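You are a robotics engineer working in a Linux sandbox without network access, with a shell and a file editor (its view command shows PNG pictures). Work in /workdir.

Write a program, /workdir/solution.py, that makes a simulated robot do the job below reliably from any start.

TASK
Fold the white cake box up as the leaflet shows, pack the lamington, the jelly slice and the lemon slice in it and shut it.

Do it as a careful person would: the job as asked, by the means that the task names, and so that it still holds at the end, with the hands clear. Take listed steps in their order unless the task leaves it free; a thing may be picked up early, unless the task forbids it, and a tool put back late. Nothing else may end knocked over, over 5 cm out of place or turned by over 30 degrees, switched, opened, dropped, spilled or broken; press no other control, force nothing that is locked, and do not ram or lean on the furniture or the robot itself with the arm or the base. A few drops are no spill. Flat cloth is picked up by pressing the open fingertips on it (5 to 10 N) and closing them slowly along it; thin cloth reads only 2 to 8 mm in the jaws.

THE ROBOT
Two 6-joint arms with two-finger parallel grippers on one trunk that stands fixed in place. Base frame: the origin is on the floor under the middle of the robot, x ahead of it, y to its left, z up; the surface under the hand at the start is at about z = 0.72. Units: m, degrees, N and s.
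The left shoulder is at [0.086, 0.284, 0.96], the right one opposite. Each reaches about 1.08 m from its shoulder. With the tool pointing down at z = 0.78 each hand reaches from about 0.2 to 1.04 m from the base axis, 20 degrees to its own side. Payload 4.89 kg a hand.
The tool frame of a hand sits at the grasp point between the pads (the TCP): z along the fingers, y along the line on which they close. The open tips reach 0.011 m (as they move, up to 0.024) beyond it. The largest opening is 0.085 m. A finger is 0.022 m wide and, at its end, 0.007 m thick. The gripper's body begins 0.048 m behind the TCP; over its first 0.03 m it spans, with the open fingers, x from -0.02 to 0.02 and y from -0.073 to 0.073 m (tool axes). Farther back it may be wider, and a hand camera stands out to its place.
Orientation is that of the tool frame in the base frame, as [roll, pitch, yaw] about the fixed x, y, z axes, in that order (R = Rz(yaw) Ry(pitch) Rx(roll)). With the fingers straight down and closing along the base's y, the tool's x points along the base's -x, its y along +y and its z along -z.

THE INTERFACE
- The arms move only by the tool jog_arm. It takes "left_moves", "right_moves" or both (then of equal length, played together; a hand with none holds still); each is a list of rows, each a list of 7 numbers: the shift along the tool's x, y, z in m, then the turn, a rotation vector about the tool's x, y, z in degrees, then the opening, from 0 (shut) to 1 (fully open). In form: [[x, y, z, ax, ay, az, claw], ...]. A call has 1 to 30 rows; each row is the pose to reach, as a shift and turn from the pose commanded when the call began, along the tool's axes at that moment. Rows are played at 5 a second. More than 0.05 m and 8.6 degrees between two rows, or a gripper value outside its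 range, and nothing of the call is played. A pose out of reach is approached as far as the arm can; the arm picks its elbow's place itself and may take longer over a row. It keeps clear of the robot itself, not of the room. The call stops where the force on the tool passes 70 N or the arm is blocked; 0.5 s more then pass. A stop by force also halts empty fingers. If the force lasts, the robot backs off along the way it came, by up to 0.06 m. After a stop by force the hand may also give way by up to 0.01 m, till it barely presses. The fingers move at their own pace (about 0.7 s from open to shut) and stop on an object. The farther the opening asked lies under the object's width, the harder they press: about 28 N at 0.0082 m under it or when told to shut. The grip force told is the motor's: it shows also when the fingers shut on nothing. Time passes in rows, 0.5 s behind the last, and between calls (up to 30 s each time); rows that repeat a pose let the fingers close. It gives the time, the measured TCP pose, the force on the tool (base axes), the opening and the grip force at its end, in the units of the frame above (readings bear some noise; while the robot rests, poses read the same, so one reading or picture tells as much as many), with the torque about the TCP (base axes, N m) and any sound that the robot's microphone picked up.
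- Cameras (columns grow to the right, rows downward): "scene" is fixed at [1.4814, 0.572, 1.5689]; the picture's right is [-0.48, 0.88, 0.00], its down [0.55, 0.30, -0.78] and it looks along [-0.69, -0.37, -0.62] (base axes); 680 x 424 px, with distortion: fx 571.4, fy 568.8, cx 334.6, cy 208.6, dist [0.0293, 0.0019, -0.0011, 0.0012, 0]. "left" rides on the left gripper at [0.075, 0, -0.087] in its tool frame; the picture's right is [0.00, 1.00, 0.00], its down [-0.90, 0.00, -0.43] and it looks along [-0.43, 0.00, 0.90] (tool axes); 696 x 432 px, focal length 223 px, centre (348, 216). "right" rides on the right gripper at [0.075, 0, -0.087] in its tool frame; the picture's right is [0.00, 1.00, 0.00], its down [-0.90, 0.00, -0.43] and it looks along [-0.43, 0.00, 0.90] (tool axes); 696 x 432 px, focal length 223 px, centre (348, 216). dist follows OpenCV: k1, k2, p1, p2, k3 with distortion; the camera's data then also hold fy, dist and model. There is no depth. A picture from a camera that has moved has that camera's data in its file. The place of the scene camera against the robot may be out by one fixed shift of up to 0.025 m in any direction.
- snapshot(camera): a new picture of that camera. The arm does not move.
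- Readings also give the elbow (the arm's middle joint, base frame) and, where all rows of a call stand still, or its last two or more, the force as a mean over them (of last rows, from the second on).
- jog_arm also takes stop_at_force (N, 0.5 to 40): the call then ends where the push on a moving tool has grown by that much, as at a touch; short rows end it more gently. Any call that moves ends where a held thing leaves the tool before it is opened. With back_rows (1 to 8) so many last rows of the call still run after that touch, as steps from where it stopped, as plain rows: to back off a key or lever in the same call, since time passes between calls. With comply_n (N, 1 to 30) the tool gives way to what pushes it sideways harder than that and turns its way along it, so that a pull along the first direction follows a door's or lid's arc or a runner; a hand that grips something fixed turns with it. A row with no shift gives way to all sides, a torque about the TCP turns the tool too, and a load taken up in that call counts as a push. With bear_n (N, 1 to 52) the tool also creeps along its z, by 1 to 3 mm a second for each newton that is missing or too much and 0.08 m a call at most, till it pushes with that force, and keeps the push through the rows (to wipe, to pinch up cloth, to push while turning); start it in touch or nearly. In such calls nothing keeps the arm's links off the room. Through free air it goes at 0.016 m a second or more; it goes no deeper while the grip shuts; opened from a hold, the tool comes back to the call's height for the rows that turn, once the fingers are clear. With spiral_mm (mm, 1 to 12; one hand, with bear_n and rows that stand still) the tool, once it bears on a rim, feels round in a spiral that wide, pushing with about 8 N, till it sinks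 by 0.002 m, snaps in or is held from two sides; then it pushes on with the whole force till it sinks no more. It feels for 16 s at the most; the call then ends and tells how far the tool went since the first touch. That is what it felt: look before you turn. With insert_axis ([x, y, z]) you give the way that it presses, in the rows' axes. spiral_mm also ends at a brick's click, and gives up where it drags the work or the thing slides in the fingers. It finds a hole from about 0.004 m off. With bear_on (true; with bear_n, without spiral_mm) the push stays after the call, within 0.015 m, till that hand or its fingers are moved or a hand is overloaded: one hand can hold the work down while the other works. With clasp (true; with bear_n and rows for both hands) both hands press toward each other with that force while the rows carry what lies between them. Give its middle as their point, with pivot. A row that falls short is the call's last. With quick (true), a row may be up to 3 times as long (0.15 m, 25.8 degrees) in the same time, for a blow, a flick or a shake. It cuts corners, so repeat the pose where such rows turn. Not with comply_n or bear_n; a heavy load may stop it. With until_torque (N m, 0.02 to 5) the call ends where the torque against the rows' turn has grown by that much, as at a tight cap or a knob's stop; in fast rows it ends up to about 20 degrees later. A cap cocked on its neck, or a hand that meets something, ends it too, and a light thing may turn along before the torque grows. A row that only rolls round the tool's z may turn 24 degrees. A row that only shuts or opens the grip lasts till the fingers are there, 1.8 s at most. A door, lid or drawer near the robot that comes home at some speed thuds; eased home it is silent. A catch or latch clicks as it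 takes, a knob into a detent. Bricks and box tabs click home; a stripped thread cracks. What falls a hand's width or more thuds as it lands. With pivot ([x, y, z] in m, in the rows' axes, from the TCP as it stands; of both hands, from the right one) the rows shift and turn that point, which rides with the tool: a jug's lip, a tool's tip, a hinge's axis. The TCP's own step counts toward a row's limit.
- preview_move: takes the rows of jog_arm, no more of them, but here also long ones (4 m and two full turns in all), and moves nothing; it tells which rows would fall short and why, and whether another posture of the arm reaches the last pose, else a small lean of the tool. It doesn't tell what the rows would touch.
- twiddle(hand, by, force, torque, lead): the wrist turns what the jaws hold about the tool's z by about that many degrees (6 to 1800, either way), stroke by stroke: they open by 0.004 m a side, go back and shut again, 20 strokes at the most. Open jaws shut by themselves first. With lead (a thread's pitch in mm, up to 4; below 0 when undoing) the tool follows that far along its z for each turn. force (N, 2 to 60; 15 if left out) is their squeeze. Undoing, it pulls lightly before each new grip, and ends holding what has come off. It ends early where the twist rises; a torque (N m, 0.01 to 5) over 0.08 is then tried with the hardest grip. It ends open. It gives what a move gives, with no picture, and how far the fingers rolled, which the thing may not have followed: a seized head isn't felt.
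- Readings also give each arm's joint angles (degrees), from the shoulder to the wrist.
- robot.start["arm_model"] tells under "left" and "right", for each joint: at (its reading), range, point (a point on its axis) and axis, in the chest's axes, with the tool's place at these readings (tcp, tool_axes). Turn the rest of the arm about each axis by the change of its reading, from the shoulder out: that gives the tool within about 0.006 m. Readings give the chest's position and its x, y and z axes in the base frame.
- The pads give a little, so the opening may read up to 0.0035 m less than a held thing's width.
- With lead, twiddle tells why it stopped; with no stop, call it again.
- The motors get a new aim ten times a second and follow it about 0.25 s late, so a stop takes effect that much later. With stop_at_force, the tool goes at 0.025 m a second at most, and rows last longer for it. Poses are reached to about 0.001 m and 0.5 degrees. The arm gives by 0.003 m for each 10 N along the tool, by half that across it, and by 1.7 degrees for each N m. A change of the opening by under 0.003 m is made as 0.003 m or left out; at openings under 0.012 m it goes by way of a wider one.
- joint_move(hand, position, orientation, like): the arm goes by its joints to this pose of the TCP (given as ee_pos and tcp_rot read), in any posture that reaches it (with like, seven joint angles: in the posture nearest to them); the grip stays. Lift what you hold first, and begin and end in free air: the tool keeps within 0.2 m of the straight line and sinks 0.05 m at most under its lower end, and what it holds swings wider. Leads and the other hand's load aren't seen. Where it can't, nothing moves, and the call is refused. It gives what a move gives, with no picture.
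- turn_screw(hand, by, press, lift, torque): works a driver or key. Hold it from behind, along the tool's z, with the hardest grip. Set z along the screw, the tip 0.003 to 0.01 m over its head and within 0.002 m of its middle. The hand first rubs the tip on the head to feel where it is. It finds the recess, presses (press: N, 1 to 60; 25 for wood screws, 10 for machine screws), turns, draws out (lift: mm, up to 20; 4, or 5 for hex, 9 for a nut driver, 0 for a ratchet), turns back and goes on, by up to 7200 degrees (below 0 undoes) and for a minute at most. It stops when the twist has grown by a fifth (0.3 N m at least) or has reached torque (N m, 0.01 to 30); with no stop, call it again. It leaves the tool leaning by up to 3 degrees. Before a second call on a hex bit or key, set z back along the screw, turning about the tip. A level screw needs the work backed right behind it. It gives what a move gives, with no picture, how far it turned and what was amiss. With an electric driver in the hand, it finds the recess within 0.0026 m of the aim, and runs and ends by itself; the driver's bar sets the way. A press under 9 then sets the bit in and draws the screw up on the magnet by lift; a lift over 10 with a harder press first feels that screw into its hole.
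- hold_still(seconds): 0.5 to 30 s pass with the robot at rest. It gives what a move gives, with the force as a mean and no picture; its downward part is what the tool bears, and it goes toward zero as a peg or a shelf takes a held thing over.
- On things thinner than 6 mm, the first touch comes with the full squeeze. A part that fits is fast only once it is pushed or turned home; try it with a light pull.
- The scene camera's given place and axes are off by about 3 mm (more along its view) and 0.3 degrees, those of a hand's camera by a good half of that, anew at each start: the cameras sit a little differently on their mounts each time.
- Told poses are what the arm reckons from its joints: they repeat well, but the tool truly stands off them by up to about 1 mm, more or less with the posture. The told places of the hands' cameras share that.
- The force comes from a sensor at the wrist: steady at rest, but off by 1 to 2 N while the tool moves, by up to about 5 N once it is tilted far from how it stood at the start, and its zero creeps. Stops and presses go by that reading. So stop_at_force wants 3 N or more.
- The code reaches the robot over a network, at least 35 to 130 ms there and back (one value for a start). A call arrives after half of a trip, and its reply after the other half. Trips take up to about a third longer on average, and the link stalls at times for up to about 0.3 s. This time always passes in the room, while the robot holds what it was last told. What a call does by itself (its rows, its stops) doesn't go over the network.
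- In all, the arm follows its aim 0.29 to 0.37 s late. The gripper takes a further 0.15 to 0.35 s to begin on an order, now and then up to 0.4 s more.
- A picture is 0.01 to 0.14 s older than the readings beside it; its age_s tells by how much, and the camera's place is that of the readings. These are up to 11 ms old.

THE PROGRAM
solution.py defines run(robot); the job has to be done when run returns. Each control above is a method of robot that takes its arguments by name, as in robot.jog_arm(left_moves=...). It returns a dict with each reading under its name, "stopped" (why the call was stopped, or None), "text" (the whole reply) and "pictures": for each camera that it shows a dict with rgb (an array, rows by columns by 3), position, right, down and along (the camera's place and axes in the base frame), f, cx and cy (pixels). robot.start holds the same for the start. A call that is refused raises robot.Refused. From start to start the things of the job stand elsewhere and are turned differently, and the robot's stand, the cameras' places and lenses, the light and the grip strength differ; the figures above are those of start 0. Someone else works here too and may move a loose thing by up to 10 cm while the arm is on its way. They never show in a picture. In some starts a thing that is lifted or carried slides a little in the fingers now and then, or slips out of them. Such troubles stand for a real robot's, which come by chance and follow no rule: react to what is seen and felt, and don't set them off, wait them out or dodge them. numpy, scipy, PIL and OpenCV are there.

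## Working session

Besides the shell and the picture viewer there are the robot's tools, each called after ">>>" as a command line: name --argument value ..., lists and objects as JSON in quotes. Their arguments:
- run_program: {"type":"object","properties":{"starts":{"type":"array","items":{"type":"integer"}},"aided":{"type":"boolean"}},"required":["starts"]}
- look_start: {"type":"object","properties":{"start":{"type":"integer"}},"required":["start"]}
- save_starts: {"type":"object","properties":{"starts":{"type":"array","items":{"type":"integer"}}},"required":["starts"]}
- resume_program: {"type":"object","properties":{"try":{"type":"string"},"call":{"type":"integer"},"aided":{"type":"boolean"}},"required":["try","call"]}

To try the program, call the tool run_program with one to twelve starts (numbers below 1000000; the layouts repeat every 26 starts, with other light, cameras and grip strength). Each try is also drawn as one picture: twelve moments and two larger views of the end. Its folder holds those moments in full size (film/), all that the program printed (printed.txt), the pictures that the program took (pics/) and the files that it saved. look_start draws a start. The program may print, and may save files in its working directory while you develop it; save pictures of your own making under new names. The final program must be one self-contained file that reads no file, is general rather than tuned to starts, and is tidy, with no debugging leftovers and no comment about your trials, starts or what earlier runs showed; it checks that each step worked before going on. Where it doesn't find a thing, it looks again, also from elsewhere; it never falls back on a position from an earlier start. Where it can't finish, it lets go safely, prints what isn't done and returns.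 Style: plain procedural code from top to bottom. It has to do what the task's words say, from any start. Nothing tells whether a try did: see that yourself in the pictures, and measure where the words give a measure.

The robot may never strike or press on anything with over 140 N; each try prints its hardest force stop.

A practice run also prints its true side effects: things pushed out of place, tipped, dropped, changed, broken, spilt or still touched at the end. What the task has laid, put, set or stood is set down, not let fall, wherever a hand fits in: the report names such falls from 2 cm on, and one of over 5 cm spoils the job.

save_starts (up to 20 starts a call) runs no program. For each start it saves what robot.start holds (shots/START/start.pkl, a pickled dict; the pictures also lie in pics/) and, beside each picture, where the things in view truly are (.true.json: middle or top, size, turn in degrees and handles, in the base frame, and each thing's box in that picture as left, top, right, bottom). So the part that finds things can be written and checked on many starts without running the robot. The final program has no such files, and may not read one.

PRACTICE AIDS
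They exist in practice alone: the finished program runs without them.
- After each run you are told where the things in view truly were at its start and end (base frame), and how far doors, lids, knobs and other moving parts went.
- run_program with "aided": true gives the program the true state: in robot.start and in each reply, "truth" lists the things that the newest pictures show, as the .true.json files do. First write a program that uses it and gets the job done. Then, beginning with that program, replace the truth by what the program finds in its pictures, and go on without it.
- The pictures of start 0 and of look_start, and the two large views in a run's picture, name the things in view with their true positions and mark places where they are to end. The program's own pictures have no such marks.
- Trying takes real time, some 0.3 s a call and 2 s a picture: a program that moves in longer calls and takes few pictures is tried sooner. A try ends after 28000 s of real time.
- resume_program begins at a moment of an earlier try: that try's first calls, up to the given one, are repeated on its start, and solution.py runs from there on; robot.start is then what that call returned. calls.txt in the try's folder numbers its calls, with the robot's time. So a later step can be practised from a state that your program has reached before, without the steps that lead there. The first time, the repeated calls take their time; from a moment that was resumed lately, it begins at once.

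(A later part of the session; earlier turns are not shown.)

```bash
cd /workdir && cat parts/f_lid.py parts/f_pack.py parts/f_zmain.py
```

```text
# ---------------------------------------------------------------- the lid

def flap_grip(wall, lid, flap, yaw, gap=0.0, depth=18.0):
    """The pose that has the flap between the pads at these folds, with their ends this far from its crease."""
    point = on_panel("flap", (NOSE_X - depth, 0), {"back wall": wall, "lid": lid, "flap": flap})
    taut = np.array([-cosd(wall), 0, sind(wall)])
    return pose_at(point + taut, yaw, (wall + lid + flap - 90, 0, 0), gap / JAW)


def raising_paths(yaw):
    """The ways of the fingers onto the flap, up with it, and back to let it go."""
    flap = S.folds["flap"]
    onto = [flap_grip(0, 0, flap, yaw, 28, 60), flap_grip(0, 0, flap, yaw, 28)]
    up = [flap_grip(wall, lid, flap - unbent, yaw) for wall, lid, unbent in
          ((0, 0, 0), (8, 2, 0), (18, 2, 0), (28, 2, 0), (38, 2, 0), (48, 2, 0), (58, 2, 4), (68, 2, 8), (79, 2, 13), (90, 3, 18))]
    return onto, up, [flap_grip(48, 2, flap, yaw, 40), flap_grip(48, 2, flap, yaw, 40, 60)]


def raising_job(name):
    ways = [(0, yaw, sum(raising_paths(yaw), [])) for yaw in (90, -90)]
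    return ways, presses([(0, 30, 0), (0, 30, 30), (0, 30, -30), (1, 10, 0)]), standing_card({name: 45}, {name: 90, "lid": 8})


def raise_back_wall(name):
    """Take the flap and draw the lid and the back wall upright, so that the wall's crease is made."""
    hand, yaw = set_up(name, 25)
    onto, up, off = raising_paths(yaw)
    glide([{hand: onto[0]}])
    stroke(hand, onto[1:], step=10.0)
    stroke(hand, up[:1] * 4)
    if not 1.5 < gap_of(hand) < 7:
        raise Failed("the flap was not between the pads")
    stroke(hand, up[1:], step=12.0)
    note("  raise", force(hand), S.last[hand + "_width"] * 1000, truth_folds())
    dwell(4)
    stroke(hand, up[-2:4:-1], step=15.0)
    stroke(hand, off[:1] * 3)
    stroke(hand, off[1:], step=12.0)
    finish(name, STEPS[name].after)


# How the creases stand once the lid is shut, and how they may stand if it is not.
SHUT = {"lid": 93, "back wall": 88, "flap": 86}
AJAR = [dict(zip(SHUT, (lid, 88, 84))) for lid in range(72, 90, 4)]
AJAR += [dict(zip(SHUT, (lid, wall, 68))) for lid in range(0, 72, 6) for wall in range(33, 72, 6)]


def on_lid(wall, lid, back=0.0):
    """The lid's outer face, this far back from its nose, as distance out from the back crease and height."""
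    x, _, z = on_panel("lid", (NOSE_X + back, 0), {"back wall": wall, "lid": lid}, 0)
    return np.array([-HALF_X - x, z])


def shutting_paths(skew, along):
    """The ways of the fingers that push the lid over, tuck its flap in, and bring it down."""
    pad = pad_poses("back wall", skew, along)
    rest, bent = S.folds["back wall"], min(S.folds.get("lid", 0), 57)
    over = [pad(*on_lid(rest, bent) + [30, -14], 80, 10)]
    over += [pad(*on_lid(wall, bent + more) - [2.5, 14] if wall + bent <= 90 else on_lid(wall, bent + more, 30), 80, 10)
             for wall, more in zip(np.linspace(rest, 90, 7), (0, 1, 2, 2, 3, 4, 5))]
    over += [pad(*on_lid(90, lid, 30), 80, lean) for lid, lean in ((6, 10), (15, 8), (25, 8), (35, 8), (46, 10), (57, 12)) if lid > bent + 5]
    tuck = [pad(*on_lid(90, 58, 30), 52, 12)]
    for lid, flap in ((60, 72), (63, 86), (66, 100), (70, 110), (73, 114), (77.5, 110)):
        rear = on_lid(90, lid, 30)
        x, _, z = on_panel("flap", (NOSE_X - 22, 0), {"back wall": 90, "lid": lid, "flap": flap}, 0)
        span = rear - [-HALF_X - x, z]
        tuck.append(pad(*rear, np.linalg.norm(span), -bearing(span)))
    down = [pad(*on_lid(90, lid, 29), gap, lean) for lid, gap, lean in
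            ((78.5, 38, -22), (80, 46, -12), (83, 56, -2), (88, 66, 4), (91, 66, 6))]
    return over, tuck, down


def shutting_job(name):
    """The lid is worked near its middle, while the other hand presses on the front wall's top near a corner."""
    ways = [(0.3 * abs(along), (skew, along), sum(shutting_paths(skew, along), []))
            for along in (0, 12, -12, 24, -24) for skew in (90, -90)]
    rows = np.array([(0.1 * lean, HALF_X + 6.5, sy * 62, WALL + CARD + 7 * sind(lean), yaw, ahead, sy * lean, 0)
                     for sy in SIDE for yaw in (0, 180) for lean in (30, 37, 44) for ahead in (0, 8)])
    poses = pose_at(rows[:, 1:4], rows[:, 4], rows[:, 5:])
    card = standing_card(*({"back wall": 90, "lid": lid} for lid in range(0, 70, 10)), only=("lid", "flap", "left wing", "right wing"))
    return ways, (rows[:, 0], np.stack([poses, poses + [0, 0, 30, 0, 0, 0, 0]], 1)), card


def shut_lid(name):
    """Bring the lid over with its wings inside the sides, tuck the flap in behind the front wall and press it home."""
    hand, style = set_up(name, 30)
    over, tuck, down = shutting_paths(*style)
    glide([{hand: over[0]}])
    stroke(hand, over[1:], step=10.0)
    note("  over", force(hand), truth_folds())
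    stroke(hand, tuck[:1] * 2)
    stroke(hand, tuck[1:])
    note("  tuck", force(hand), truth_folds())
    stroke(hand, down)
    dwell(4)
    note("  down", force(hand), truth_folds())
    stroke(hand, [raised(down[-1], 150)], step=10.0)
    finish(name, SHUT)


# ---------------------------------------------------------------- the cakes

CAKE_LENGTH, CAKE_WIDTH = BLOCKS[CAKES[0]][:2]
CAKE_LEANS, CAKE_SKEWS = range(-48, 49, 6), range(-40, 41, 10)
# The fingers need room beside each cake, so the first goes crosswise and the others side by side behind it.
SLOTS = dict(zip(CAKES, ([(31, 0, 90), (31, 28, 90), (31, -28, 90)], [(-34, 31, 0)], [(-34, -31, 0)])))
ANY_SLOT = [(a, b, 0) for a in (-34, 0, 34) for b in range(-48, 49, 12)]
ANY_SLOT += [(b, a, 90) for a, b, _ in ANY_SLOT]


def cake_span(skew):
    """The gap at which pads that stand this much askew touch a cake."""
    return CAKE_WIDTH / cosd(skew) + 22 * np.abs(np.tan(np.radians(skew)))


def astride(hand, places, base, skews, play, touched):
    """Poses with the fingers astride a cake at one of these places, with their lean, skew, room and place."""
    number, flip, skew, lean = np.array(list(itertools.product(range(len(places)), (0, 180), skews, CAKE_LEANS))).T
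    places = np.array(places)[number]
    yaw = places[:, 2] + flip + skew
    ahead = np.stack([cosd(yaw), sind(yaw), 0 * yaw], 1)
    tips = places * [1, 1, 0] + np.outer(base + 6 + 11 * np.abs(sind(lean)), UP) - 10 * sind(lean)[:, None] * ahead
    poses = pose_at(tips, yaw, lean[:, None] * ahead, CAKE_WIDTH / JAW, place=(0, 0, 0))
    poses[:, 6] = np.minimum((cake_span(skew) + play) / JAW, 1)
    arm = arm_spheres(hand, np.stack([poses, raised(poses, 120)], 1).reshape(-1, 7))
    room = np.min([room_clearance(arm, touched), clearance(arm, standing_card()) + 8, clearance(arm, packed_cakes()) + 3], 0)
    return SimpleNamespace(poses=poses, leans=lean, skews=skew, room=room.reshape(-1, 2).min(1), places=places)


def packed_cakes():
    """A search tree of the tops of the cakes in the box."""
    tops = [to_base(to_base(block_top(name), place) - S.table * UP) for name, place in S.packed.items()]
    return cKDTree(np.vstack(tops)) if tops else None


def best_transfer(name, picks, slots, enough):
    """The best way of taking a cake to one of these slots (in the box frame), as far as they are free."""
    frame = (*to_base((-2, 0, 0))[:2], S.box[2])
    places = np.array([(*to_base((x, y, 0), frame)[:2], frame[2] + yaw) for x, y, yaw in slots])
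    if S.packed:
        places = places[packed_cakes().query(placed(block_top(name), places))[0].min(1) > 7]
    best = SimpleNamespace(score=-1000)
    for hand, pick in picks.items():
        if len(places) and pick.room.max() > 0:
            drop = astride(hand, places, CARD + 1, (0,), 7, ())
            tilt = np.abs(pick.leans[:, None] - drop.leans)
            ease = pick.room.clip(max=20) - 0.1 * np.abs(pick.leans) - 0.4 * np.abs(pick.skews)
            score = 4 + drop.room.clip(max=7) + (ease[:, None] - 0.4 * tilt if enough == np.inf else 0)
            score = np.where((pick.room[:, None] > 0) & (drop.room > 0) & (tilt < 25), score, -1000)
            i, j = np.unravel_index(score.argmax(), score.shape)
            if score[i, j] > best.score:
                best = SimpleNamespace(score=score[i, j], name=name, hand=hand, pick=pick.poses[i], drop=drop.poses[j],
                                       slot=drop.places[j], lean=pick.leans[i], skew=pick.skews[i], tilt=tilt[i, j])
    return best


def packing_plan(_, enough=np.inf):
    """How to take the next cake and where to set it down, in a layout that suits all the cakes left; None if there is none."""
    names = [name for name in CAKES if name not in S.packed]
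    picks = {name: {hand: astride(hand, [S.blocks[name][0]], S.blocks[name][1], CAKE_SKEWS, 14, (name, "board")) for hand in HANDS}
             for name in names}
    plans = []
    for turn in range(0, 360, 90):
        layout = [best_transfer(name, picks[name], [(*(turn_about(UP, turn) @ [x, y, 0])[:2], yaw + turn) for x, y, yaw in SLOTS[name]], enough)
                  for name in names]
        layout[0].score = min(transfer.score for transfer in layout)
        plans.append(layout[0])
    best = max(plans, key=lambda plan: plan.score)
    if best.score == -1000 and S.packed:
        best = best_transfer(names[0], picks[names[0]], ANY_SLOT, enough)
    return best if best.score > -1000 else None


def with_gap(pose, gap):
    return np.array([*pose[:6], gap / JAW])


def holds_cake(hand):
    return S.last[hand + "_gripper_force"] > 1.0


def take_cake(hand, name, pick, skew):
    """Come down astride a cake and close the fingers little by little, till they hold it without denting it."""
    glide([{hand: drawn_back(pick, 55)}], speed=20.0)
    if stroke(hand, [pick], step=4.0, stop_at_force=4):
        raise Failed(f"the fingers met something at the {name}")
    for gap in np.arange(cake_span(skew) - 1.5, 17, -3.1):
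        stroke(hand, [with_gap(pick, gap)] * 3)
        note("  grip", gap, gap_of(hand), S.last[hand + "_gripper_force"], force(hand))
        if S.last[hand + "_gripper_force"] > 2.2:
            S.carrier = hand
            del S.obstacles[name]
            return
    raise Failed(f"the {name} was not between the fingers")


def carry(hand, goal, lean):
    """Lift the cake no higher than the card on its way asks, and bring it over the goal."""
    card = standing_card()
    way = np.linspace(S.pose[hand][:2], goal[:2], 20)
    near = np.linalg.norm(card.data[:, None, :2] - way, axis=2).min(1) < 70
    height = max(card.data[near, 2].max(initial=0) - S.table, WALL + CARD) + 45 + 20 * abs(sind(lean))
    glide([{hand: raised(S.pose[hand], height)}], speed=20.0)
    travel({hand: [*raised(goal, height)[:6], S.pose[hand][6]]}, height, speed=25.0)
    if not holds_cake(hand):
        raise Failed("the cake slipped out of the fingers")


def set_down(hand, pose):
    """Lower the cake and let go of it, unless it meets something on the way."""
    grip = S.pose[hand][6]
    stroke(hand, [[*raised(pose, S.pose[hand][2] - S.table)[:6], grip]])
    for above, step in ((10, 4.0), (0, 2.0)):
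        stopped = play({hand: filled([S.pose[hand], [*unwound(hand, pose)[0, :6] + [0, 0, above, 0, 0, 0], grip]], step)[1:]}, stop_at_force=5)
        if stopped:
            break
    note("  set down", stopped, force(hand), S.pose[hand][2] - pose[2])
    if S.pose[hand][2] > pose[2] + 14:
        raise Failed("the cake did not get down")
    stroke(hand, [with_gap(S.pose[hand], max(gap_of(hand), CAKE_WIDTH - 3) + 10)] * 4)
    S.carrier = None
    glide([{hand: raised(S.pose[hand], 150)}], speed=20.0)


def count_as_packed(name):
    """Count a cake as packed if it lies on the box's floor, clear of where the wings and the flap will come down."""
    place = np.array([*to_box([*S.blocks[name][0][:2], 0])[:2], S.blocks[name][0][2] - S.box[2]])
    if np.abs(to_base(block_top(name), place)[:, :2] + [3, 0]).max() < 75:
        S.packed[name] = place
        note_obstacles()


def pack_cake(step):
    """Take the next cake gently by its long sides and set it down in the box."""
    for _ in range(5):
        plan = make_room(step)
        name, hand, planned = plan.name, plan.hand, S.blocks[plan.name][0]
        note(name, round(plan.score), hand, "slot", to_box([*plan.slot[:2], 0]).round(), "lean", plan.lean, "skew", plan.skew, "tilt", plan.tilt)
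        travel({hand: raised(drawn_back(plan.pick, 100), 105), other(hand): parked(other(hand))})
        if see_cake(name, [hand]) and apart(planned, S.blocks[name][0]) < 15:
            break
        find_cakes()
    else:
        raise Failed(f"the {name} could not be reached")
    pick, box = shifted(plan.pick, planned, S.blocks[name][0]), S.box
    take_cake(hand, name, pick, plan.skew)
    try:
        carry(hand, plan.drop, plan.lean)
        if not see_box([hand]) or apart(box, S.box) > 15:
            raise Failed("the box was not where it had been")
        set_down(hand, shifted(plan.drop, box, S.box))
        S.blocks[name] = plan.slot + S.box - box, CARD
    except Failed as trouble:
        print(f"{name}: {trouble}")
        if holds_cake(hand):
            carry(hand, pick, plan.lean)
            set_down(hand, pick)
        else:
            S.blocks[name] = np.array([*S.pose[hand][:2], planned[2]]), 0
            clear_hands()
        find_box()
    if not see_cake(name, [hand], 20, 0.55):
        find_cake(name)
    count_as_packed(name)


# ---------------------------------------------------------------- the leaflet's steps

def two_handed(job, work, after, need, outcomes=None):
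    """A step: its planner and its worker, how the creases should and may stand after it, and the fold that is good enough."""
    outcomes = outcomes or [{next(iter(after)): fold} for fold in range(-8, 125, 4)]
    return SimpleNamespace(plan=lambda name, enough=np.inf: choose_hands(job(name), enough), work=work, after=after,
                           outcomes=outcomes, need=need)


STEPS = {
    **{f"{side} side": two_handed(flat_job, fold_flat_panel, {f"{side} side": 84, f"{side} front ear": -9, f"{side} back ear": -9}, 78)
       for side in SIDE.values()},
    **{name: two_handed(ear_job, fold_ear, {name: 88}, 78 if "front" in name else 85) for name in EARS},
    "front wall": two_handed(roll_job, roll_front_wall, TRAY, 85, [TRAY, *UNROLLED]),
    **{name: two_handed(flat_job, fold_flat_panel, {name: 92}, 87) for name in ("left wing", "right wing")},
    "flap": two_handed(flat_job, fold_flat_panel, {"flap": 66}, 55),
    "back wall": two_handed(raising_job, raise_back_wall, {"back wall": 36}, 22),
    "cakes": SimpleNamespace(plan=packing_plan, work=pack_cake, after={}),
    "lid": two_handed(shutting_job, shut_lid, SHUT, 89, [SHUT, *AJAR]),
}


def is_done(name):
    return len(S.packed) == len(CAKES) if name == "cakes" else S.folds.get(name, 0) >= STEPS[name].need


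def clear_hands():
    """Open the fingers a little and lift both hands straight off whatever they touch."""
    let_go()
    S.carrier = None
    for hand in HANDS:
        S.pose[hand] = measured_pose(hand)
        gap = gap_of(hand)
        if S.pose[hand][2] < S.table + S.over and 1.5 < gap < 45:
            stroke(hand, [with_gap(S.pose[hand], max(gap + 10, 26))] * 4)
    glide([{hand: overhead(hand, S.pose[hand], S.over) for hand in HANDS}], speed=15.0)


def recover(trouble, panel):
    """After a mishap, clear the hands and see how the box stands; tell whether that could be done."""
    for _ in range(3):
        print(trouble)
        try:
            clear_hands()
            find_box(panel)
            return True
        except Failed as more:
            trouble = more
    return False


def begin(robot):
    S.robot, S.last, S.table = robot, robot.start, 720.0
    S.mounts = {camera: np.zeros(6) for camera in CAMERAS}
    S.obstacles, S.folds, S.packed = {}, {}, {}
    S.holding = S.carrier = None
    read_arm_model(robot.start)
    S.pose = {hand: np.array([0, 0, 0, 0, 0, 0, 1.0]) for hand in HANDS}
    S.pose = {hand: measured_pose(hand) for hand in HANDS}
    set_folds({})


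def do_steps():
    """Do the steps in their order, each again till it is seen to have worked."""
    for name, step in STEPS.items():
        for _ in range(9 if name == "cakes" else 4):
            if is_done(name):
                break
            checkpoint(name)
            try:
                step.work(name)
            except Failed as trouble:
                if not recover(f"{name}: {trouble}", name if name in PANELS else None):
                    raise
        if not is_done(name):
            raise Failed(f"{name} did not come right")


def run(robot):
    begin(robot)
    try:
        if not (calibrate_close(survey()) or calibrate_close([])):
            raise Failed("the blank could not be made out from close by")
        do_steps()
        print("The box is folded, packed and shut.")
    except Failed as trouble:
        print(f"Stopped: {trouble}. Not done: {', '.join(name for name in STEPS if not is_done(name))}.")
    try:
        clear_hands()
        glide([{hand: overhead(hand, S.pose[hand], 300) for hand in HANDS}])
    except Failed as trouble:
        print(f"The hands are not clear: {trouble}.")
```

```bash
cd /workdir && cat parts/f_room.py parts/dev.py parts/dev_model.py parts/dev_truth.py lab.py tmp/v.py tmp/w.py ed.py
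```

```text
# ---------------------------------------------------------------- making room

def grabs():
    """Poses that take the box along: a pinch on a standing side or, while there is none, a press on its floor."""
    poses = []
    for lean, side, skew in itertools.product((0, 20, -20, 35, -35, 45, -45), SIDE.values(), (90, -90)):
        name = f"{side} side"
        _, crease, outward, _ = PANELS[name]
        if S.folds.get(name, 0) > 65:
            point = on_panel(name, crease + (WALL - 15) * heading(outward)[:2], S.folds)
            poses.append(pose_at(point, outward + skew, lean * heading(outward + 90) + (90 - S.folds[name]) * heading(outward)))
    if poses:
        return np.array(poses), True
    costs, poses = presses([(0, -40, 0)])
    return poses[costs.argsort(), 0], False


def way_room(places):
    """At each place of the box, its room from the things about, the robot and the table's edge."""
    points = placed(np.vstack([on_panel(name, PANEL_GRIDS[name][::9], S.folds) for name in PANELS]), places)
    floor = placed(on_panel("floor", PANELS["floor"][3], {}), places)
    room = [tree.query(points, distance_upper_bound=80)[0].min(1) - 20 for tree in S.obstacles.values()]
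    return np.min(room + [on_table(points).min(1) + 120, on_table(floor).min(1) + 10, points[..., 0].min(1) - 200], 0)


def plan_move(goal):
    """The hand and the pose with which the box can be slid straight to this place, or None."""
    places = np.linspace(S.box, goal, int(apart(S.box, goal) / 25) + 2)
    room = way_room(places)
    poses, pinch = grabs()
    if room.min() < min(room[0] - 1, 0) or not pinch and goal[2] != S.box[2]:
        return None
    best = (3, None)
    for hand in HANDS:
        aside = arm_spheres(other(hand), parked(other(hand)))
        for rank, pose in enumerate(poses):
            path = [shifted(pose, S.box, place) for place in places]
            arm = arm_spheres(hand, [raised(path[0], 120), *path, raised(path[-1], 120)])
            room = min(path_clearance(arm).min(), mutual_clearance(arm, aside).min(), 20,
                       clearance(arm, standing_card(), FINGER_SPHERES)[:2].min() + 10)
            if room > best[0]:
                best = (room, (hand, pose, pinch))
            if room == 20:
                break
    return best[1]


def steps_with_room(name, place):
    """How many steps in a row, from this one on, the hands would have room for with the box at this place."""
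    box, folds, count = S.box, dict(S.folds), 0
    S.box = place
    for later in list(STEPS)[list(STEPS).index(name):]:
        choice = STEPS[later].plan(later, 8)
        if choice is None or choice.score < 8:
            break
        set_folds(STEPS[later].after)
        count += 1
    S.box, S.folds = box, {}
    set_folds(folds)
    return count


def better_place(name):
    """The place to slide the box to so that most steps have room, with the way to do it; None if there is none."""
    places = place_grid((640, 0, S.box[2]), (240, 360, 120), (30, 40, 15))
    places = places[way_room(places) > 0]
    cost = np.linalg.norm(places[:, :2] - (540, 0), axis=1) + 0.25 * apart(S.box, places)
    best, left, effort = (0, None), len(STEPS) - list(STEPS).index(name), 0
    for place in places[cost.argsort()]:
        if best[0] == left or effort > (150 if best[0] else 700):
            break
        if way_room(np.linspace(S.box, place, 8)).min() < min(way_room(S.box[None])[0] - 1, 0):
            continue
        count = steps_with_room(name, place)
        effort += count + 1
        move = plan_move(place) if count > best[0] else None
        if move:
            best = (count, (place, *move))
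    note("better place", name, S.box, best[0], "of", left, effort, best[1] and best[1][:2])
    return best[1]


def slide_box(goal, hand, pose, pinch):
    """Slide the box over the table to the goal, unless it turns out to have been moved already."""
    planned = S.box
    travel({hand: with_gap(raised(pose, 115), 26 * pinch), other(hand): parked(other(hand))})
    if not see_box([hand]):
        return find_box()
    if apart(planned, S.box) > 10:
        return None
    pose = shifted(pose, planned, S.box)
    stroke(hand, [with_gap(raised(pose, 115), 26 * pinch)])
    touched = stroke(hand, [with_gap(pose, 26) if pinch else pose + [0, 0, 5, 0, 0, 0, 0]], stop_at_force=6)
    pose[2] -= 0 if pinch else 4
    if not touched:
        stroke(hand, [pose] * 4, step=2.0)
    if touched or pinch and not 1.5 < gap_of(hand) < 6:
        raise Failed("the box could not be taken along")
    start, S.box = S.box, goal
    stroke(hand, [shifted(pose, start, place) for place in np.linspace(start, goal, 12)], step=12.0)
    stroke(hand, [with_gap(S.pose[hand], 26 * pinch)] * 3)
    glide([{hand: raised(S.pose[hand], S.over)}])
    return see_box([hand]) or find_box()


def make_room(name):
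    """Plan a step, after sliding the box to where the hands have room for it if they have none here."""
    for _ in range(4):
        choice = STEPS[name].plan(name, 5)
        move = None if choice and choice.score >= 5 else better_place(name)
        if move is None:
            break
        slide_box(*move)
    choice = STEPS[name].plan(name)
    if choice is None:
        raise Failed("the hands have no room")
    return choice


# ---------------------------------------------------------------- dev only
import pickle, time
np.set_printoptions(precision=1, suppress=True, linewidth=200)
def note(*a):
    print(f"{S.last['time_s']:.0f}", *[round(x,1) if isinstance(x,float) else x for x in a])
def short(n):
    n=n.replace('white cake box','').strip().replace('lid wing','wing').replace('lid flap','flap') or 'box'
    return n.replace('left','@').replace('right','left').replace('@','right')
def trace(r=None):
    r=r or S.last
    for t in r.get('truth',[]): S.T[short(t['name'])]=dict(t,time=r.get('time_s'))
    S.fresh={short(t['name']) for t in r.get('truth',[])}
    extra=[l[:160] for l in r['text'].split('\n') if not l.startswith(('left_','right_','chest','time_s','left joints','right joints','truth','stops so far')) and 'as much as was asked' not in l]
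    if extra and 'left_ee_pos' in r: print('   >>',extra)
def truth_folds():
    ab=lambda k:''.join(w[0] for w in k.split()).upper() if ' ' in k else k
    b=truth_box(); d=to_box([b[0],b[1],0])
    return f"box({d[0]:.1f},{d[1]:.1f},{b[2]-S.box[2]:.1f}){'' if 'box' in S.fresh else '?'} "+' '.join(f"{ab(k)}={v['now']:.0f}{'' if k in S.fresh else '?'}" for k,v in sorted(S.T.items()) if 'now' in v and abs(v['now'])>1.5 and ab(k) not in getattr(S,'mute',()))
def snap(c,name=None):
    r=S.robot.snapshot(camera=c); trace(r)
    if name: pickle.dump(r,open(name+'.pkl','wb'))
    return r['pictures'][c]
def truth_box():
    b=S.T['box']; c=1000*np.array(b['centre'][:2]); yaw=b['yaw']-90
    P,Q=[[0,0]],[c]
    for n in PANELS:
        if n in S.fresh and n in S.T and PANELS[n][0]=='floor':
            P.append(PANELS[n][1]); Q.append(1000*np.array(S.T[n]['pivot'][:2]))
    P,Q=np.array(P,float),np.array(Q)
    f=lambda v:np.r_[(P@turn_about(UP,v[2])[:2,:2].T+v[:2]-Q).ravel(),(v[2]-yaw)*1.0]
    return optimize.least_squares(f,[*c,yaw]).x
def truth_leaflet():
    t=S.T.get('cake box leaflet')
    S.obstacles={}
    if not t: return
    n=heading(t['yaw']-90); u=np.cross(UP,n); c=1000*np.array([*t['centre'][:2],0.72])
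    S.obstacles['leaflet']=cKDTree([c+u*a+n*(96-134*s)+UP*265*s for a in np.linspace(-210,210,29) for s in np.linspace(0,1,21)])
    if 'lamington' in S.T and 'lemon slice' in S.T:
        a,b=(1000*np.array(S.T[k]['centre']) for k in ('lamington','lemon slice')); c=(a+b)/2; c[2]=720; u=heading(bearing(a-b)); v=np.cross(UP,u)
        S.obstacles['board']=cKDTree([c+u*i+v*j+UP*10 for i in np.linspace(-120,120,25) for j in np.linspace(-50,50,11)]+[c+u*i+v*j+UP*36 for i in np.linspace(-95,95,20) for j in np.linspace(-35,35,8)])
def keep(tag,cams):
    """dev: save pictures with everything needed offline"""
    S.kept=getattr(S,'kept',0)+1
    rec=dict(tag=tag,last={k:v for k,v in S.last.items() if k not in('pictures','truth')},pose={h:S.pose[h].copy() for h in HANDS},folds=dict(S.folds),box=np.array(getattr(S,'box',[0,0,0])),pics={},truth={})
    for c in cams:
        r=S.robot.snapshot(camera=c); trace(r); p=dict(r['pictures'][c]); p['rgb']=cv2.imencode('.png',p['rgb'])[1]; rec['pics'][c]=p; rec['truth'][c]=r.get('truth',[])
    pickle.dump(rec,open(f'keep{S.kept:03d}.pkl','wb'))
DEV_START={'arm_model': {'left': {'at': [-10.88, 9.58, 0.0, 105.31, 114.91, 90.0, -10.9], 'range': [[-170.0, 170.0], [-95.0, 112.0], [0.0, 0.0], [2.0, 164.0], [-66.0, 273.0], [-170.0, 170.0], [-175.0, 175.0]], 'point': [[0.06, 0.42, 0.0], [0.0861, 0.2845, 0.0], [0.0861, 0.2845, 0.0], [0.1308, 0.4265, 0.4191], [0.48, 0.4936, 0.2541], [0.504, 0.3689, 0.2541], [0.6022, 0.3878, 0.1541]], 'axis': [[0.0, 0.0, -1.0], [-0.1888, 0.982, 0.0], [0.0, 0.0, 0.0], [-0.1888, 0.982, 0.0], [0.1888, -0.982, 0.0], [0.982, 0.1888, 0.0004], [-0.0004, 0.0, 1.0]], 'slides': [0.0, 0.0, 0.0, 0.0, 0.0, 0.0, 0.0], 'tcp': [0.6023, 0.3878, 0.0121], 'tool_axes': [[-1.0, 0.0003, -0.0004], [0.0003, 1.0, 0.0], [0.0004, 0.0, -1.0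]]}, 'right': {'at': [15.73, 9.86, 0.0, 101.51, 111.43, 90.0, 15.73], 'range': [[-170.0, 170.0], [-95.0, 112.0], [0.0, 0.0], [2.0, 164.0], [-66.0, 273.0], [-170.0, 170.0], [-175.0, 175.0]], 'point': [[0.06, -0.42, 0.0], [0.0226, -0.2872, 0.0], [0.0226, -0.2872, 0.0], [0.1282, -0.3935, 0.4187], [0.4795, -0.2946, 0.2759], [0.4451, -0.1723, 0.2759], [0.5415, -0.1452, 0.176]], 'axis': [[0.0, 0.0, 1.0], [-0.2711, 0.9625, 0.0], [0.0, 0.0, 0.0], [-0.2711, 0.9625, 0.0], [0.2711, -0.9625, 0.0], [-0.9625, -0.2711, -0.001], [0.001, 0.0002, -1.0]], 'slides': [0.0, 0.0, 0.0, 0.0, 0.0, 0.0, 0.0], 'tcp': [0.5416, -0.1452, 0.034], 'tool_axes': [[-1.0, 0.0001, -0.001], [0.0001, 1.0, 0.0002], [0.001, 0.0002, -1.0]]}}, 'chest axes': [[1.0, -0.0002, 0.0], [0.0002, 1.0, 0.0], [0.0, 0.0, 1.0]], 'chest position': [0.0, -0.0001, 0.9601]}
class Spy:
    """dev: keeps the truth of every reply"""
    def __init__(s,r): s.r=r; s.start=r.start; s.Refused=r.Refused
    def __getattr__(s,k):
        f=getattr(s.r,k)
        def g(**a): S.calls+=1; return f(**a)
        return g
    def snapshot(s,camera):
        S.calls+=1
        r=s.r.snapshot(camera=camera); trace(r); p=dict(r['pictures'][camera]); p['rgb']=cv2.imencode('.png',p['rgb'])[1]
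        S.kept=getattr(S,'kept',0)+1
        pickle.dump(dict(tag='look',time=S.last['time_s'],pics={camera:p},truth={camera:r.get('truth',[])},T=dict(S.T),state=state()),open(f'keep{S.kept:03d}.pkl','wb'))
        return r
def state(): return pickle.loads(pickle.dumps({k:v for k,v in vars(S).items() if k not in('robot','last','T','fresh','obstacles')}))
def ab(k): return ''.join(w[0] for w in k.split()).upper() if ' ' in k else k
def report(views,panel,reach,share,count,own_share,own_count,lead):
    s=f"  see#{S.kept} {''.join(v.camera[0] for v in views)} {panel or ''} {'SEARCH' if reach else ''} {share:.2f}/{count}"+(f" own {own_share:.2f}/{own_count} lead {lead:.0f} = {S.folds.get(panel,0):.0f}" if panel else '')
    if 'box' in S.T:
        b=truth_box(); d=to_box([b[0],b[1],0]); s+=f" err({d[0]:.1f},{d[1]:.1f},{wrap(b[2]-S.box[2]):.1f}){'' if 'box' in S.fresh else '?'} "
        s+=' '.join(f"{ab(k)}={S.folds.get(k,0):.0f}/{v['now']:.0f}" for k,v in sorted(S.T.items()) if 'now' in v and k in S.fresh and (k==panel or abs(v['now']-S.folds.get(k,0))>3))
    note(s)
def report_cake(views,name,place,base,score):
    s=f"  see#{S.kept} {name} {place} base {base} score {score:.2f}"
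    if name in S.T: t=S.T[name]; s+=f" err {np.r_[1000*np.array(t['centre'][:2])-place[:2],(t['yaw']-place[2]+90)%180-90]} z {t['foot_top_z']} tilt {t['tilt']}{'' if name in S.fresh else '?'}"
    note(s)
_begin=begin
def begin(robot):
    S.calls=0; S.T={}; S.fresh=set(); _begin(Spy(robot)); trace(robot.start)
_truth_folds=truth_folds
def truth_folds(): return _truth_folds() if 'box' in S.T else ''
def checkpoint(name):
    note('CHECKPOINT',name,S.calls)
    if not getattr(S,'nock',0): pickle.dump((state(),S.T,{k:v for k,v in S.last.items() if k not in('pictures','truth')}),open(f'ck{S.calls:03d}.pkl','wb'))
def resume(robot,blob):
    import base64,zlib
    st,T,last=pickle.loads(zlib.decompress(base64.b64decode(blob))); vars(S).update(st); S.T=T; S.fresh=set(); S.last=last; S.robot=Spy(robot); note_obstacles()
    global begin,survey,calibrate_close
    begin=lambda r:None; survey=lambda:None; calibrate_close=lambda v:True
# offline access to kept pictures
import pickle,glob,cv2,numpy as np,importlib.util
def load():
    spec=importlib.util.spec_from_file_location('sol','/workdir/solution.py'); m=importlib.util.module_from_spec(spec); spec.loader.exec_module(m); return m
def recs(run):
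    out=[]
    for f in sorted(glob.glob(f'/workdir/runs/{run}/keep*.pkl')):
        r=pickle.load(open(f,'rb'))
        for p in r['pics'].values(): p['rgb']=cv2.imdecode(p['rgb'],1)
        out.append(r)
    return out
def sheet(ims,nc,sc=1.0,path='/workdir/tmp/m.png'):
    h,w=max(i.shape[0] for i in ims),max(i.shape[1] for i in ims)
    W=np.zeros((h*((len(ims)+nc-1)//nc),w*nc,3),'u1')
    for k,i in enumerate(ims): W[h*(k//nc):h*(k//nc)+i.shape[0],w*(k%nc):w*(k%nc)+i.shape[1]]=i if i.ndim==3 else i[...,None]
    cv2.imwrite(path,cv2.resize(W,None,fx=sc,fy=sc,interpolation=cv2.INTER_AREA if sc<1 else cv2.INTER_CUBIC)[...,::-1])
STARTS=[0,1,3,4,7,8,9,11,13,15,21,22]
def setup(m,n):
    S=m.S; m.read_arm_model(pickle.load(open(f'/workdir/shots/{n%26}/start.pkl','rb')))
    S.table=720.0; S.folds={}; S.obstacles={}; S.mounts={c:np.zeros(6) for c in m.CAMERAS}; S.T={}; S.fresh=set()
def views(m,R,tags=None):
    out=[]
    for r in R:
        if tags is None or r['tag'] in tags:
            m.S.pose=r['pose']; out+=[m.make_view(c,p) for c,p in r['pics'].items()]
    return out
def truth(m,R):
    S=m.S; S.T={}
    for r in R:
        for T in r['truth'].values():
            for t in T: S.T[m.short(t['name'])]=t
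    S.fresh=set(S.T); return m.truth_box()
def draw(m,view,f=None,sc=1):
    im=view.rgb.copy(); im[~view.free]=im[~view.free]*0.5+[0,0,70]; im=cv2.resize(im.clip(0,255).astype('u1'),None,fx=sc,fy=sc,interpolation=cv2.INTER_CUBIC)
    if f is not None:
        for p,h in zip(f.pixels[f.shows],f.hit[f.shows]): cv2.circle(im,tuple((((p+0.5)*sc-0.5)*16).round().astype(int)),20,(0,255,0) if h else (255,0,255),-1,shift=4)
    return im
def rec(run,k):
    r=pickle.load(open(f'/workdir/runs/{run}/keep{k:03d}.pkl','rb'))
    for p in r['pics'].values(): p['rgb']=cv2.imdecode(p['rgb'],1)
    return r
def restore(m,run,*ks):
    """state as at picture ks[0]; views of pictures ks"""
    S=m.S; R=[rec(run,k) for k in ks]; vars(S).update(R[0]['state']); S.T=R[-1]['T']; S.last={'time_s':R[0]['time']}; S.kept=ks[-1]
    S.fresh={m.short(t['name']) for r in R for T in r['truth'].values() for t in T}; S.obstacles={}
    if hasattr(S,'blocks'): m.note_obstacles()
    pics={c:p for r in R for c,p in r['pics'].items()}
    class Rb:
        def snapshot(s,camera): return {'pictures':pics}
    S.robot=Rb()
    return m.look(list(pics))
def true_state(m):
    S=m.S; S.box=m.truth_box(); S.folds={k:v['now'] for k,v in S.T.items() if 'now' in v and k in m.PANELS}
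import sys; sys.path.insert(0,'/workdir'); import lab,numpy as np
m=lab.load(); S=m.S; run=sys.argv[1]; ims=[]
for k in sys.argv[2:]:
    V=lab.restore(m,run,int(k))
    if 'box' in S.T: lab.true_state(m)
    f=m.fit_edges(V,lambda v:m.box_edges(S.box,S.folds),[0.],[1.],(5,))[1]; o=f[0].offsets[f[0].shows]
    print(k,V[0].camera,m.share_found(f),'offsets',np.nanpercentile(o,[10,50,90]),'nan',np.isnan(o).sum(),{c:v.round(2) for c,v in S.mounts.items() if c==V[0].camera})
    ims.append(lab.draw(m,V[0],f[0]))
lab.sheet(ims,2)
import sys; sys.path.insert(0,'/workdir'); import lab,numpy as np
m=lab.load(); S=m.S; run=sys.argv[1]
for a in sys.argv[2:]:
    ks,panel=a.split(':'); V=lab.restore(m,run,*map(int,ks.split(','))); print(m.place_box(V,panel or None))
def sub(p,*pairs):
    p='/workdir/parts/'+p; s=open(p).read()
    for a,b in zip(pairs[::2],pairs[1::2]):
        assert a in s,(p,a)
        s=s.replace(a,b)
    open(p,'w').write(s)
def between(p,a,b,new):
    p='/workdir/parts/'+p; s=open(p).read(); i=s.index(a); j=s.index(b,i) if b else len(s); open(p,'w').write(s[:i]+new+s[j:])
```

```bash
cd /workdir; cat runs/042*/printed.txt | cut -c1-220; grep -h "grip\|set down" runs/041_start{28,30,35}/printed.txt runs/039_start22/printed.txt | cut -c1-160
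```

```text
720 travel dip 3.0 3
726   see#75 lamington [988.5 142.5  27.5] base 10 score 0.99 err [-1.5 -0.5  0.5] z [0.73, 0.756] tilt 0
732 lamington mode 0 rep 0
734     36.5 gap 36.8 F 0.9 
   >> ['stopped in row 3 (left hand): the held thing left the tool; the commanded pose is now the measured one']
735     33.4 gap 34.5 F 0.6 ): the held thing left the too
736     wait gap 33.9 F 0.9 
738     wait gap 33.9 F 1.1 
738     wait gap 33.9 F 1.3 
740     up gap 33.9 F 1.2 
742     wait gap 33.9 F 1.4 
742     truth [0.988, 0.142, 0.758] [0.07, 0.038, 0.026] [0.745, 0.771] True
743     down gap 33.9 F 0.9 
745 lamington mode 0 rep 1
747     36.5 gap 36.8 F 0.1 
748     33.4 gap 33.6 F 1.8 
750     wait gap 33.6 F 1.5 
750     wait gap 33.6 F 2.1 
752     wait gap 33.6 F 1.3 
753     up gap 33.6 F 1.5 
754     wait gap 33.6 F 1.7 
754     truth [0.988, 0.142, 0.757] [0.07, 0.038, 0.026] [0.744, 0.77] True
756     down gap 33.6 F 1.7 
758 lamington mode 0 rep 2
760     36.5 gap 36.5 F 0.2 
761     33.4 gap 33.1 F 1.9 
762     wait gap 33.1 F 2.0 
763     wait gap 33.1 F 2.5 
764     wait gap 33.1 F 1.5 
766     up gap 33.1 F 1.7 
767     wait gap 33.1 F 1.5 
767     truth [0.988, 0.142, 0.757] [0.07, 0.038, 0.026] [0.744, 0.77] True
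769     down gap 33.1 F 2.1 
771 lamington mode 0 rep 3
773     36.5 gap 36.8 F 0.1 
774     33.4 gap 32.8 F 1.7 
775     wait gap 32.8 F 2.1 
776     wait gap 32.8 F 2.6 
777     wait gap 32.8 F 1.7 
779     up gap 32.8 F 1.8 
780     wait gap 32.8 F 1.9 
780     truth [0.988, 0.142, 0.757] [0.07, 0.038, 0.026] [0.744, 0.77] True
782     down gap 32.8 F 1.1 
791   see#76 jelly slice [958.5 211.   20.5] base 10 score 1.00 err [-1.5  0.   0.5] z [0.73, 0.755] tilt 0
796 jelly slice mode 1 rep 0
   >> ['stopped in row 3 (left hand): the held thing left the tool; the commanded pose is now the measured one']
798     33.4 gap 34.5 F 1.0 ): the held thing left the too
799     wait gap 34.5 F 1.3 
800     wait gap 34.5 F 1.1 
802     wait gap 34.5 F 0.4 
803     up gap 34.5 F 0.6 
805     wait gap 34.5 F 0.7 
805     truth [0.958, 0.21, 0.757] [0.07, 0.038, 0.025] [0.745, 0.77] True
806     down gap 33.9 F 0.9 
808 jelly slice mode 1 rep 1
810     33.4 gap 33.6 F 1.0 
811     wait gap 33.6 F 1.5 
812     wait gap 33.6 F 2.0 
813     wait gap 33.6 F 1.8 
815     up gap 33.6 F 1.1 
816     wait gap 33.6 F 1.3 
816     truth [0.957, 0.211, 0.757] [0.07, 0.038, 0.025] [0.745, 0.77] True
818     down gap 33.6 F 1.8 
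820 jelly slice mode 1 rep 2
822     33.4 gap 33.1 F 2.6 
823     wait gap 33.1 F 2.4 
824     wait gap 33.1 F 1.7 
825     wait gap 33.1 F 2.2 
827     up gap 33.1 F 2.0 
828     wait gap 33.1 F 2.3 
828     truth [0.958, 0.21, 0.757] [0.07, 0.038, 0.025] [0.745, 0.77] True
830     down gap 33.1 F 1.6 
832 jelly slice mode 1 rep 3
834     33.4 gap 33.1 F 2.3 
835     wait gap 33.1 F 1.8 
836     wait gap 33.1 F 1.6 
837     wait gap 33.1 F 2.0 
838     up gap 33.1 F 2.5 
840     wait gap 33.1 F 2.0 
840     truth [0.958, 0.21, 0.757] [0.07, 0.038, 0.025] [0.745, 0.769] True
842     down gap 33.1 F 2.3 
850   see#77 lemon slice [928.5 281.5  26.5] base 10 score 1.00 err [-1.5 -2.5 -0.5] z [0.73, 0.753] tilt 0
856 lemon slice mode 2 rep 0
858     40 gap 40.0 F 0.1 
859     33.4 gap 34.5 F 3.0 
860     wait gap 34.5 F 2.5 
862     wait gap 34.5 F 2.8 
863     wait gap 34.5 F 3.0 
864     up gap 34.5 F 2.7 
866     wait gap 34.5 F 2.6 
866     truth [0.926, 0.28, 0.756] [0.07, 0.038, 0.023] [0.744, 0.768] True
867     down gap 34.5 F 3.0 
869 lemon slice mode 2 rep 1
871     40 gap 40.0 F 0.1 
873     33.4 gap 34.5 F 2.9 
874     wait gap 34.5 F 3.4 
875     wait gap 34.5 F 3.3 
876     wait gap 34.5 F 3.4 
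877     up gap 34.5 F 2.5 
879     wait gap 34.5 F 3.5 
879     truth [0.926, 0.28, 0.756] [0.07, 0.038, 0.023] [0.744, 0.768] True
881     down gap 34.5 F 3.0 
882 lemon slice mode 2 rep 2
884     40 gap 40.0 F 0.1 
886     33.4 gap 34.5 F 2.5 
887     wait gap 34.5 F 3.0 
888     wait gap 33.9 F 2.9 
889     wait gap 33.9 F 2.9 
891     up gap 33.9 F 2.5 
892     wait gap 33.9 F 3.1 
892     truth [0.926, 0.281, 0.756] [0.07, 0.038, 0.023] [0.744, 0.767] True
894     down gap 33.9 F 3.0 
896 lemon slice mode 2 rep 3
898     40 gap 40.0 F 0.1 
899     33.4 gap 33.9 F 2.9 
900     wait gap 33.9 F 3.1 
902     wait gap 33.9 F 2.9 
903     wait gap 33.9 F 2.7 
904     up gap 33.9 F 2.4 
906     wait gap 33.9 F 3.1 
906     truth [0.926, 0.28, 0.756] [0.07, 0.038, 0.023] [0.745, 0.768] True
907     down gap 33.9 F 3.0 
The box is folded, packed and shut.
715   grip 36.5 37.2 0.8 [ 0.4 -0.4  0.1]
717   grip 33.4 34.0 3.0 [ 0.5 -0.4  1. ]
730   set down None [ 0.1 -0.3 -0.6] 0.0
748   grip 36.5 35.1 2.2 [-0.1 -0.5  0. ]
751   grip 33.4 33.6 1.0 [-0.1 -0.7 -0.8]
752   grip 30.3 31.2 4.1 [ 0.  -0.4 -0.6]
766   set down None [ 0.6 -1.  -1. ] 0.0
786   grip 36.5 35.1 2.3 [ 0.1 -0.8 -0.1]
805   set down None [-0.  -0.4 -0.2] 0.0
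828   grip 36.5 35.1 1.8 [ 0.1 -0.3  0.6]
829   grip 33.4 33.6 3.9 [-0.2 -0.4  0.5]
848   set down None [-0.1 -0.5  0.3] 0.0
870   grip 36.5 36.8 0.9 [ 0.2 -0.7  0.5]
871   grip 33.4 34.0 3.3 [-0.4 -0.6  1.4]
885   set down None [ 0.3 -1.  -1.1] 0.0
734   grip 36.5 36.8 1.2 [-0.2  0.6 -0.8]
737   grip 33.4 33.9 1.0 [-0.7  0.9 -1.3]
740   grip 30.3 31.3 1.9 [-0.6  0.6 -1.3]
743   grip 27.2 28.1 2.6 [ 0.2  0.5 -0.5]
757   set down None [ 0.7  1.6 -0.5] 0.0
778   grip 36.5 35.7 2.1 [-0.3  0.2 -0.1]
779   grip 33.4 33.6 3.9 [-0.3  0.4  2.3]
793   set down None [ 0.1  0.9 -0.2] 0.0
811   grip 36.5 36.8 0.7 [-0.6  1.2  0. ]
813   grip 33.4 33.1 4.3 [-0.4  0.5  0.5]
827   set down None [-0.4 -0.2 -0.9] 0.0
740   grip 36.5 36.4 1.3 [ 0.4 -0.6  0.1]
742   grip 33.4 34.4 3.4 [ 0.3 -0.6  0.8]
756   set down stopped in row 5 (left hand): the force on the tool changed by as much as was asked; the commanded pose now lies on the row's line, as far along 
775   grip 36.5 36.4 1.5 [ 0.6 -0.8  0.2]
777   grip 33.4 34.4 3.4 [ 0.6 -1.2  0.7]
791   set down None [ 0.1 -0.1 -0.2] 0.0
666   grip 36.5 35.5 1.9 [ 0.7 -1.   1.3]
668   grip 33.4 34.4 1.6 [ 1.1 -0.3  2. ]
671   grip 30.3 31.9 4.7 [ 0.9 -0.7  3.9]
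688   set down None [1.3 0.9 0.4] 0.0
712   grip 55.1 55.3 0.1 [-0.5 -1.4  1.5]
713   grip 52.0 51.1 0.5 [-0.4 -1.6  1.5]
715   grip 48.9 48.5 0.4 [-0.5 -1.4  1.5]
716   grip 45.8 45.6 0.1 [-0.6 -1.6  1.5]
718   grip 42.7 42.4 0.5 [-0.6 -1.6  1.3]
720   grip 39.6 38.8 0.5 [-0.4 -1.5  1.4]
721   grip 36.5 35.9 1.3 [-0.3 -1.7  1.8]
723   grip 33.4 34.4 2.7 [-0.5 -1.6  1.8]
737   set down None [-3.2  0.7  2.2] 0.0
759   grip 55.1 55.7 0.3 [0.  0.4 0.8]
760   grip 52.0 50.7 0.3 [0.2 0.3 1. ]
762   grip 48.9 48.1 0.2 [-0.2  0.4  0.3]
763   grip 45.8 44.8 0.2 [-0.3  0.4  0.4]
765   grip 42.7 42.0 0.4 [-0.   0.5  0.9]
766   grip 39.6 39.1 0.7 [-0.1  0.5  0.5]
768   grip 36.5 35.9 2.2 [-0.1  0.6  0.8]
769   grip 33.4 34.0 3.1 [0.1 0.2 1.3]
787   set down None [-0.3  0.1  0.1] 0.0
```

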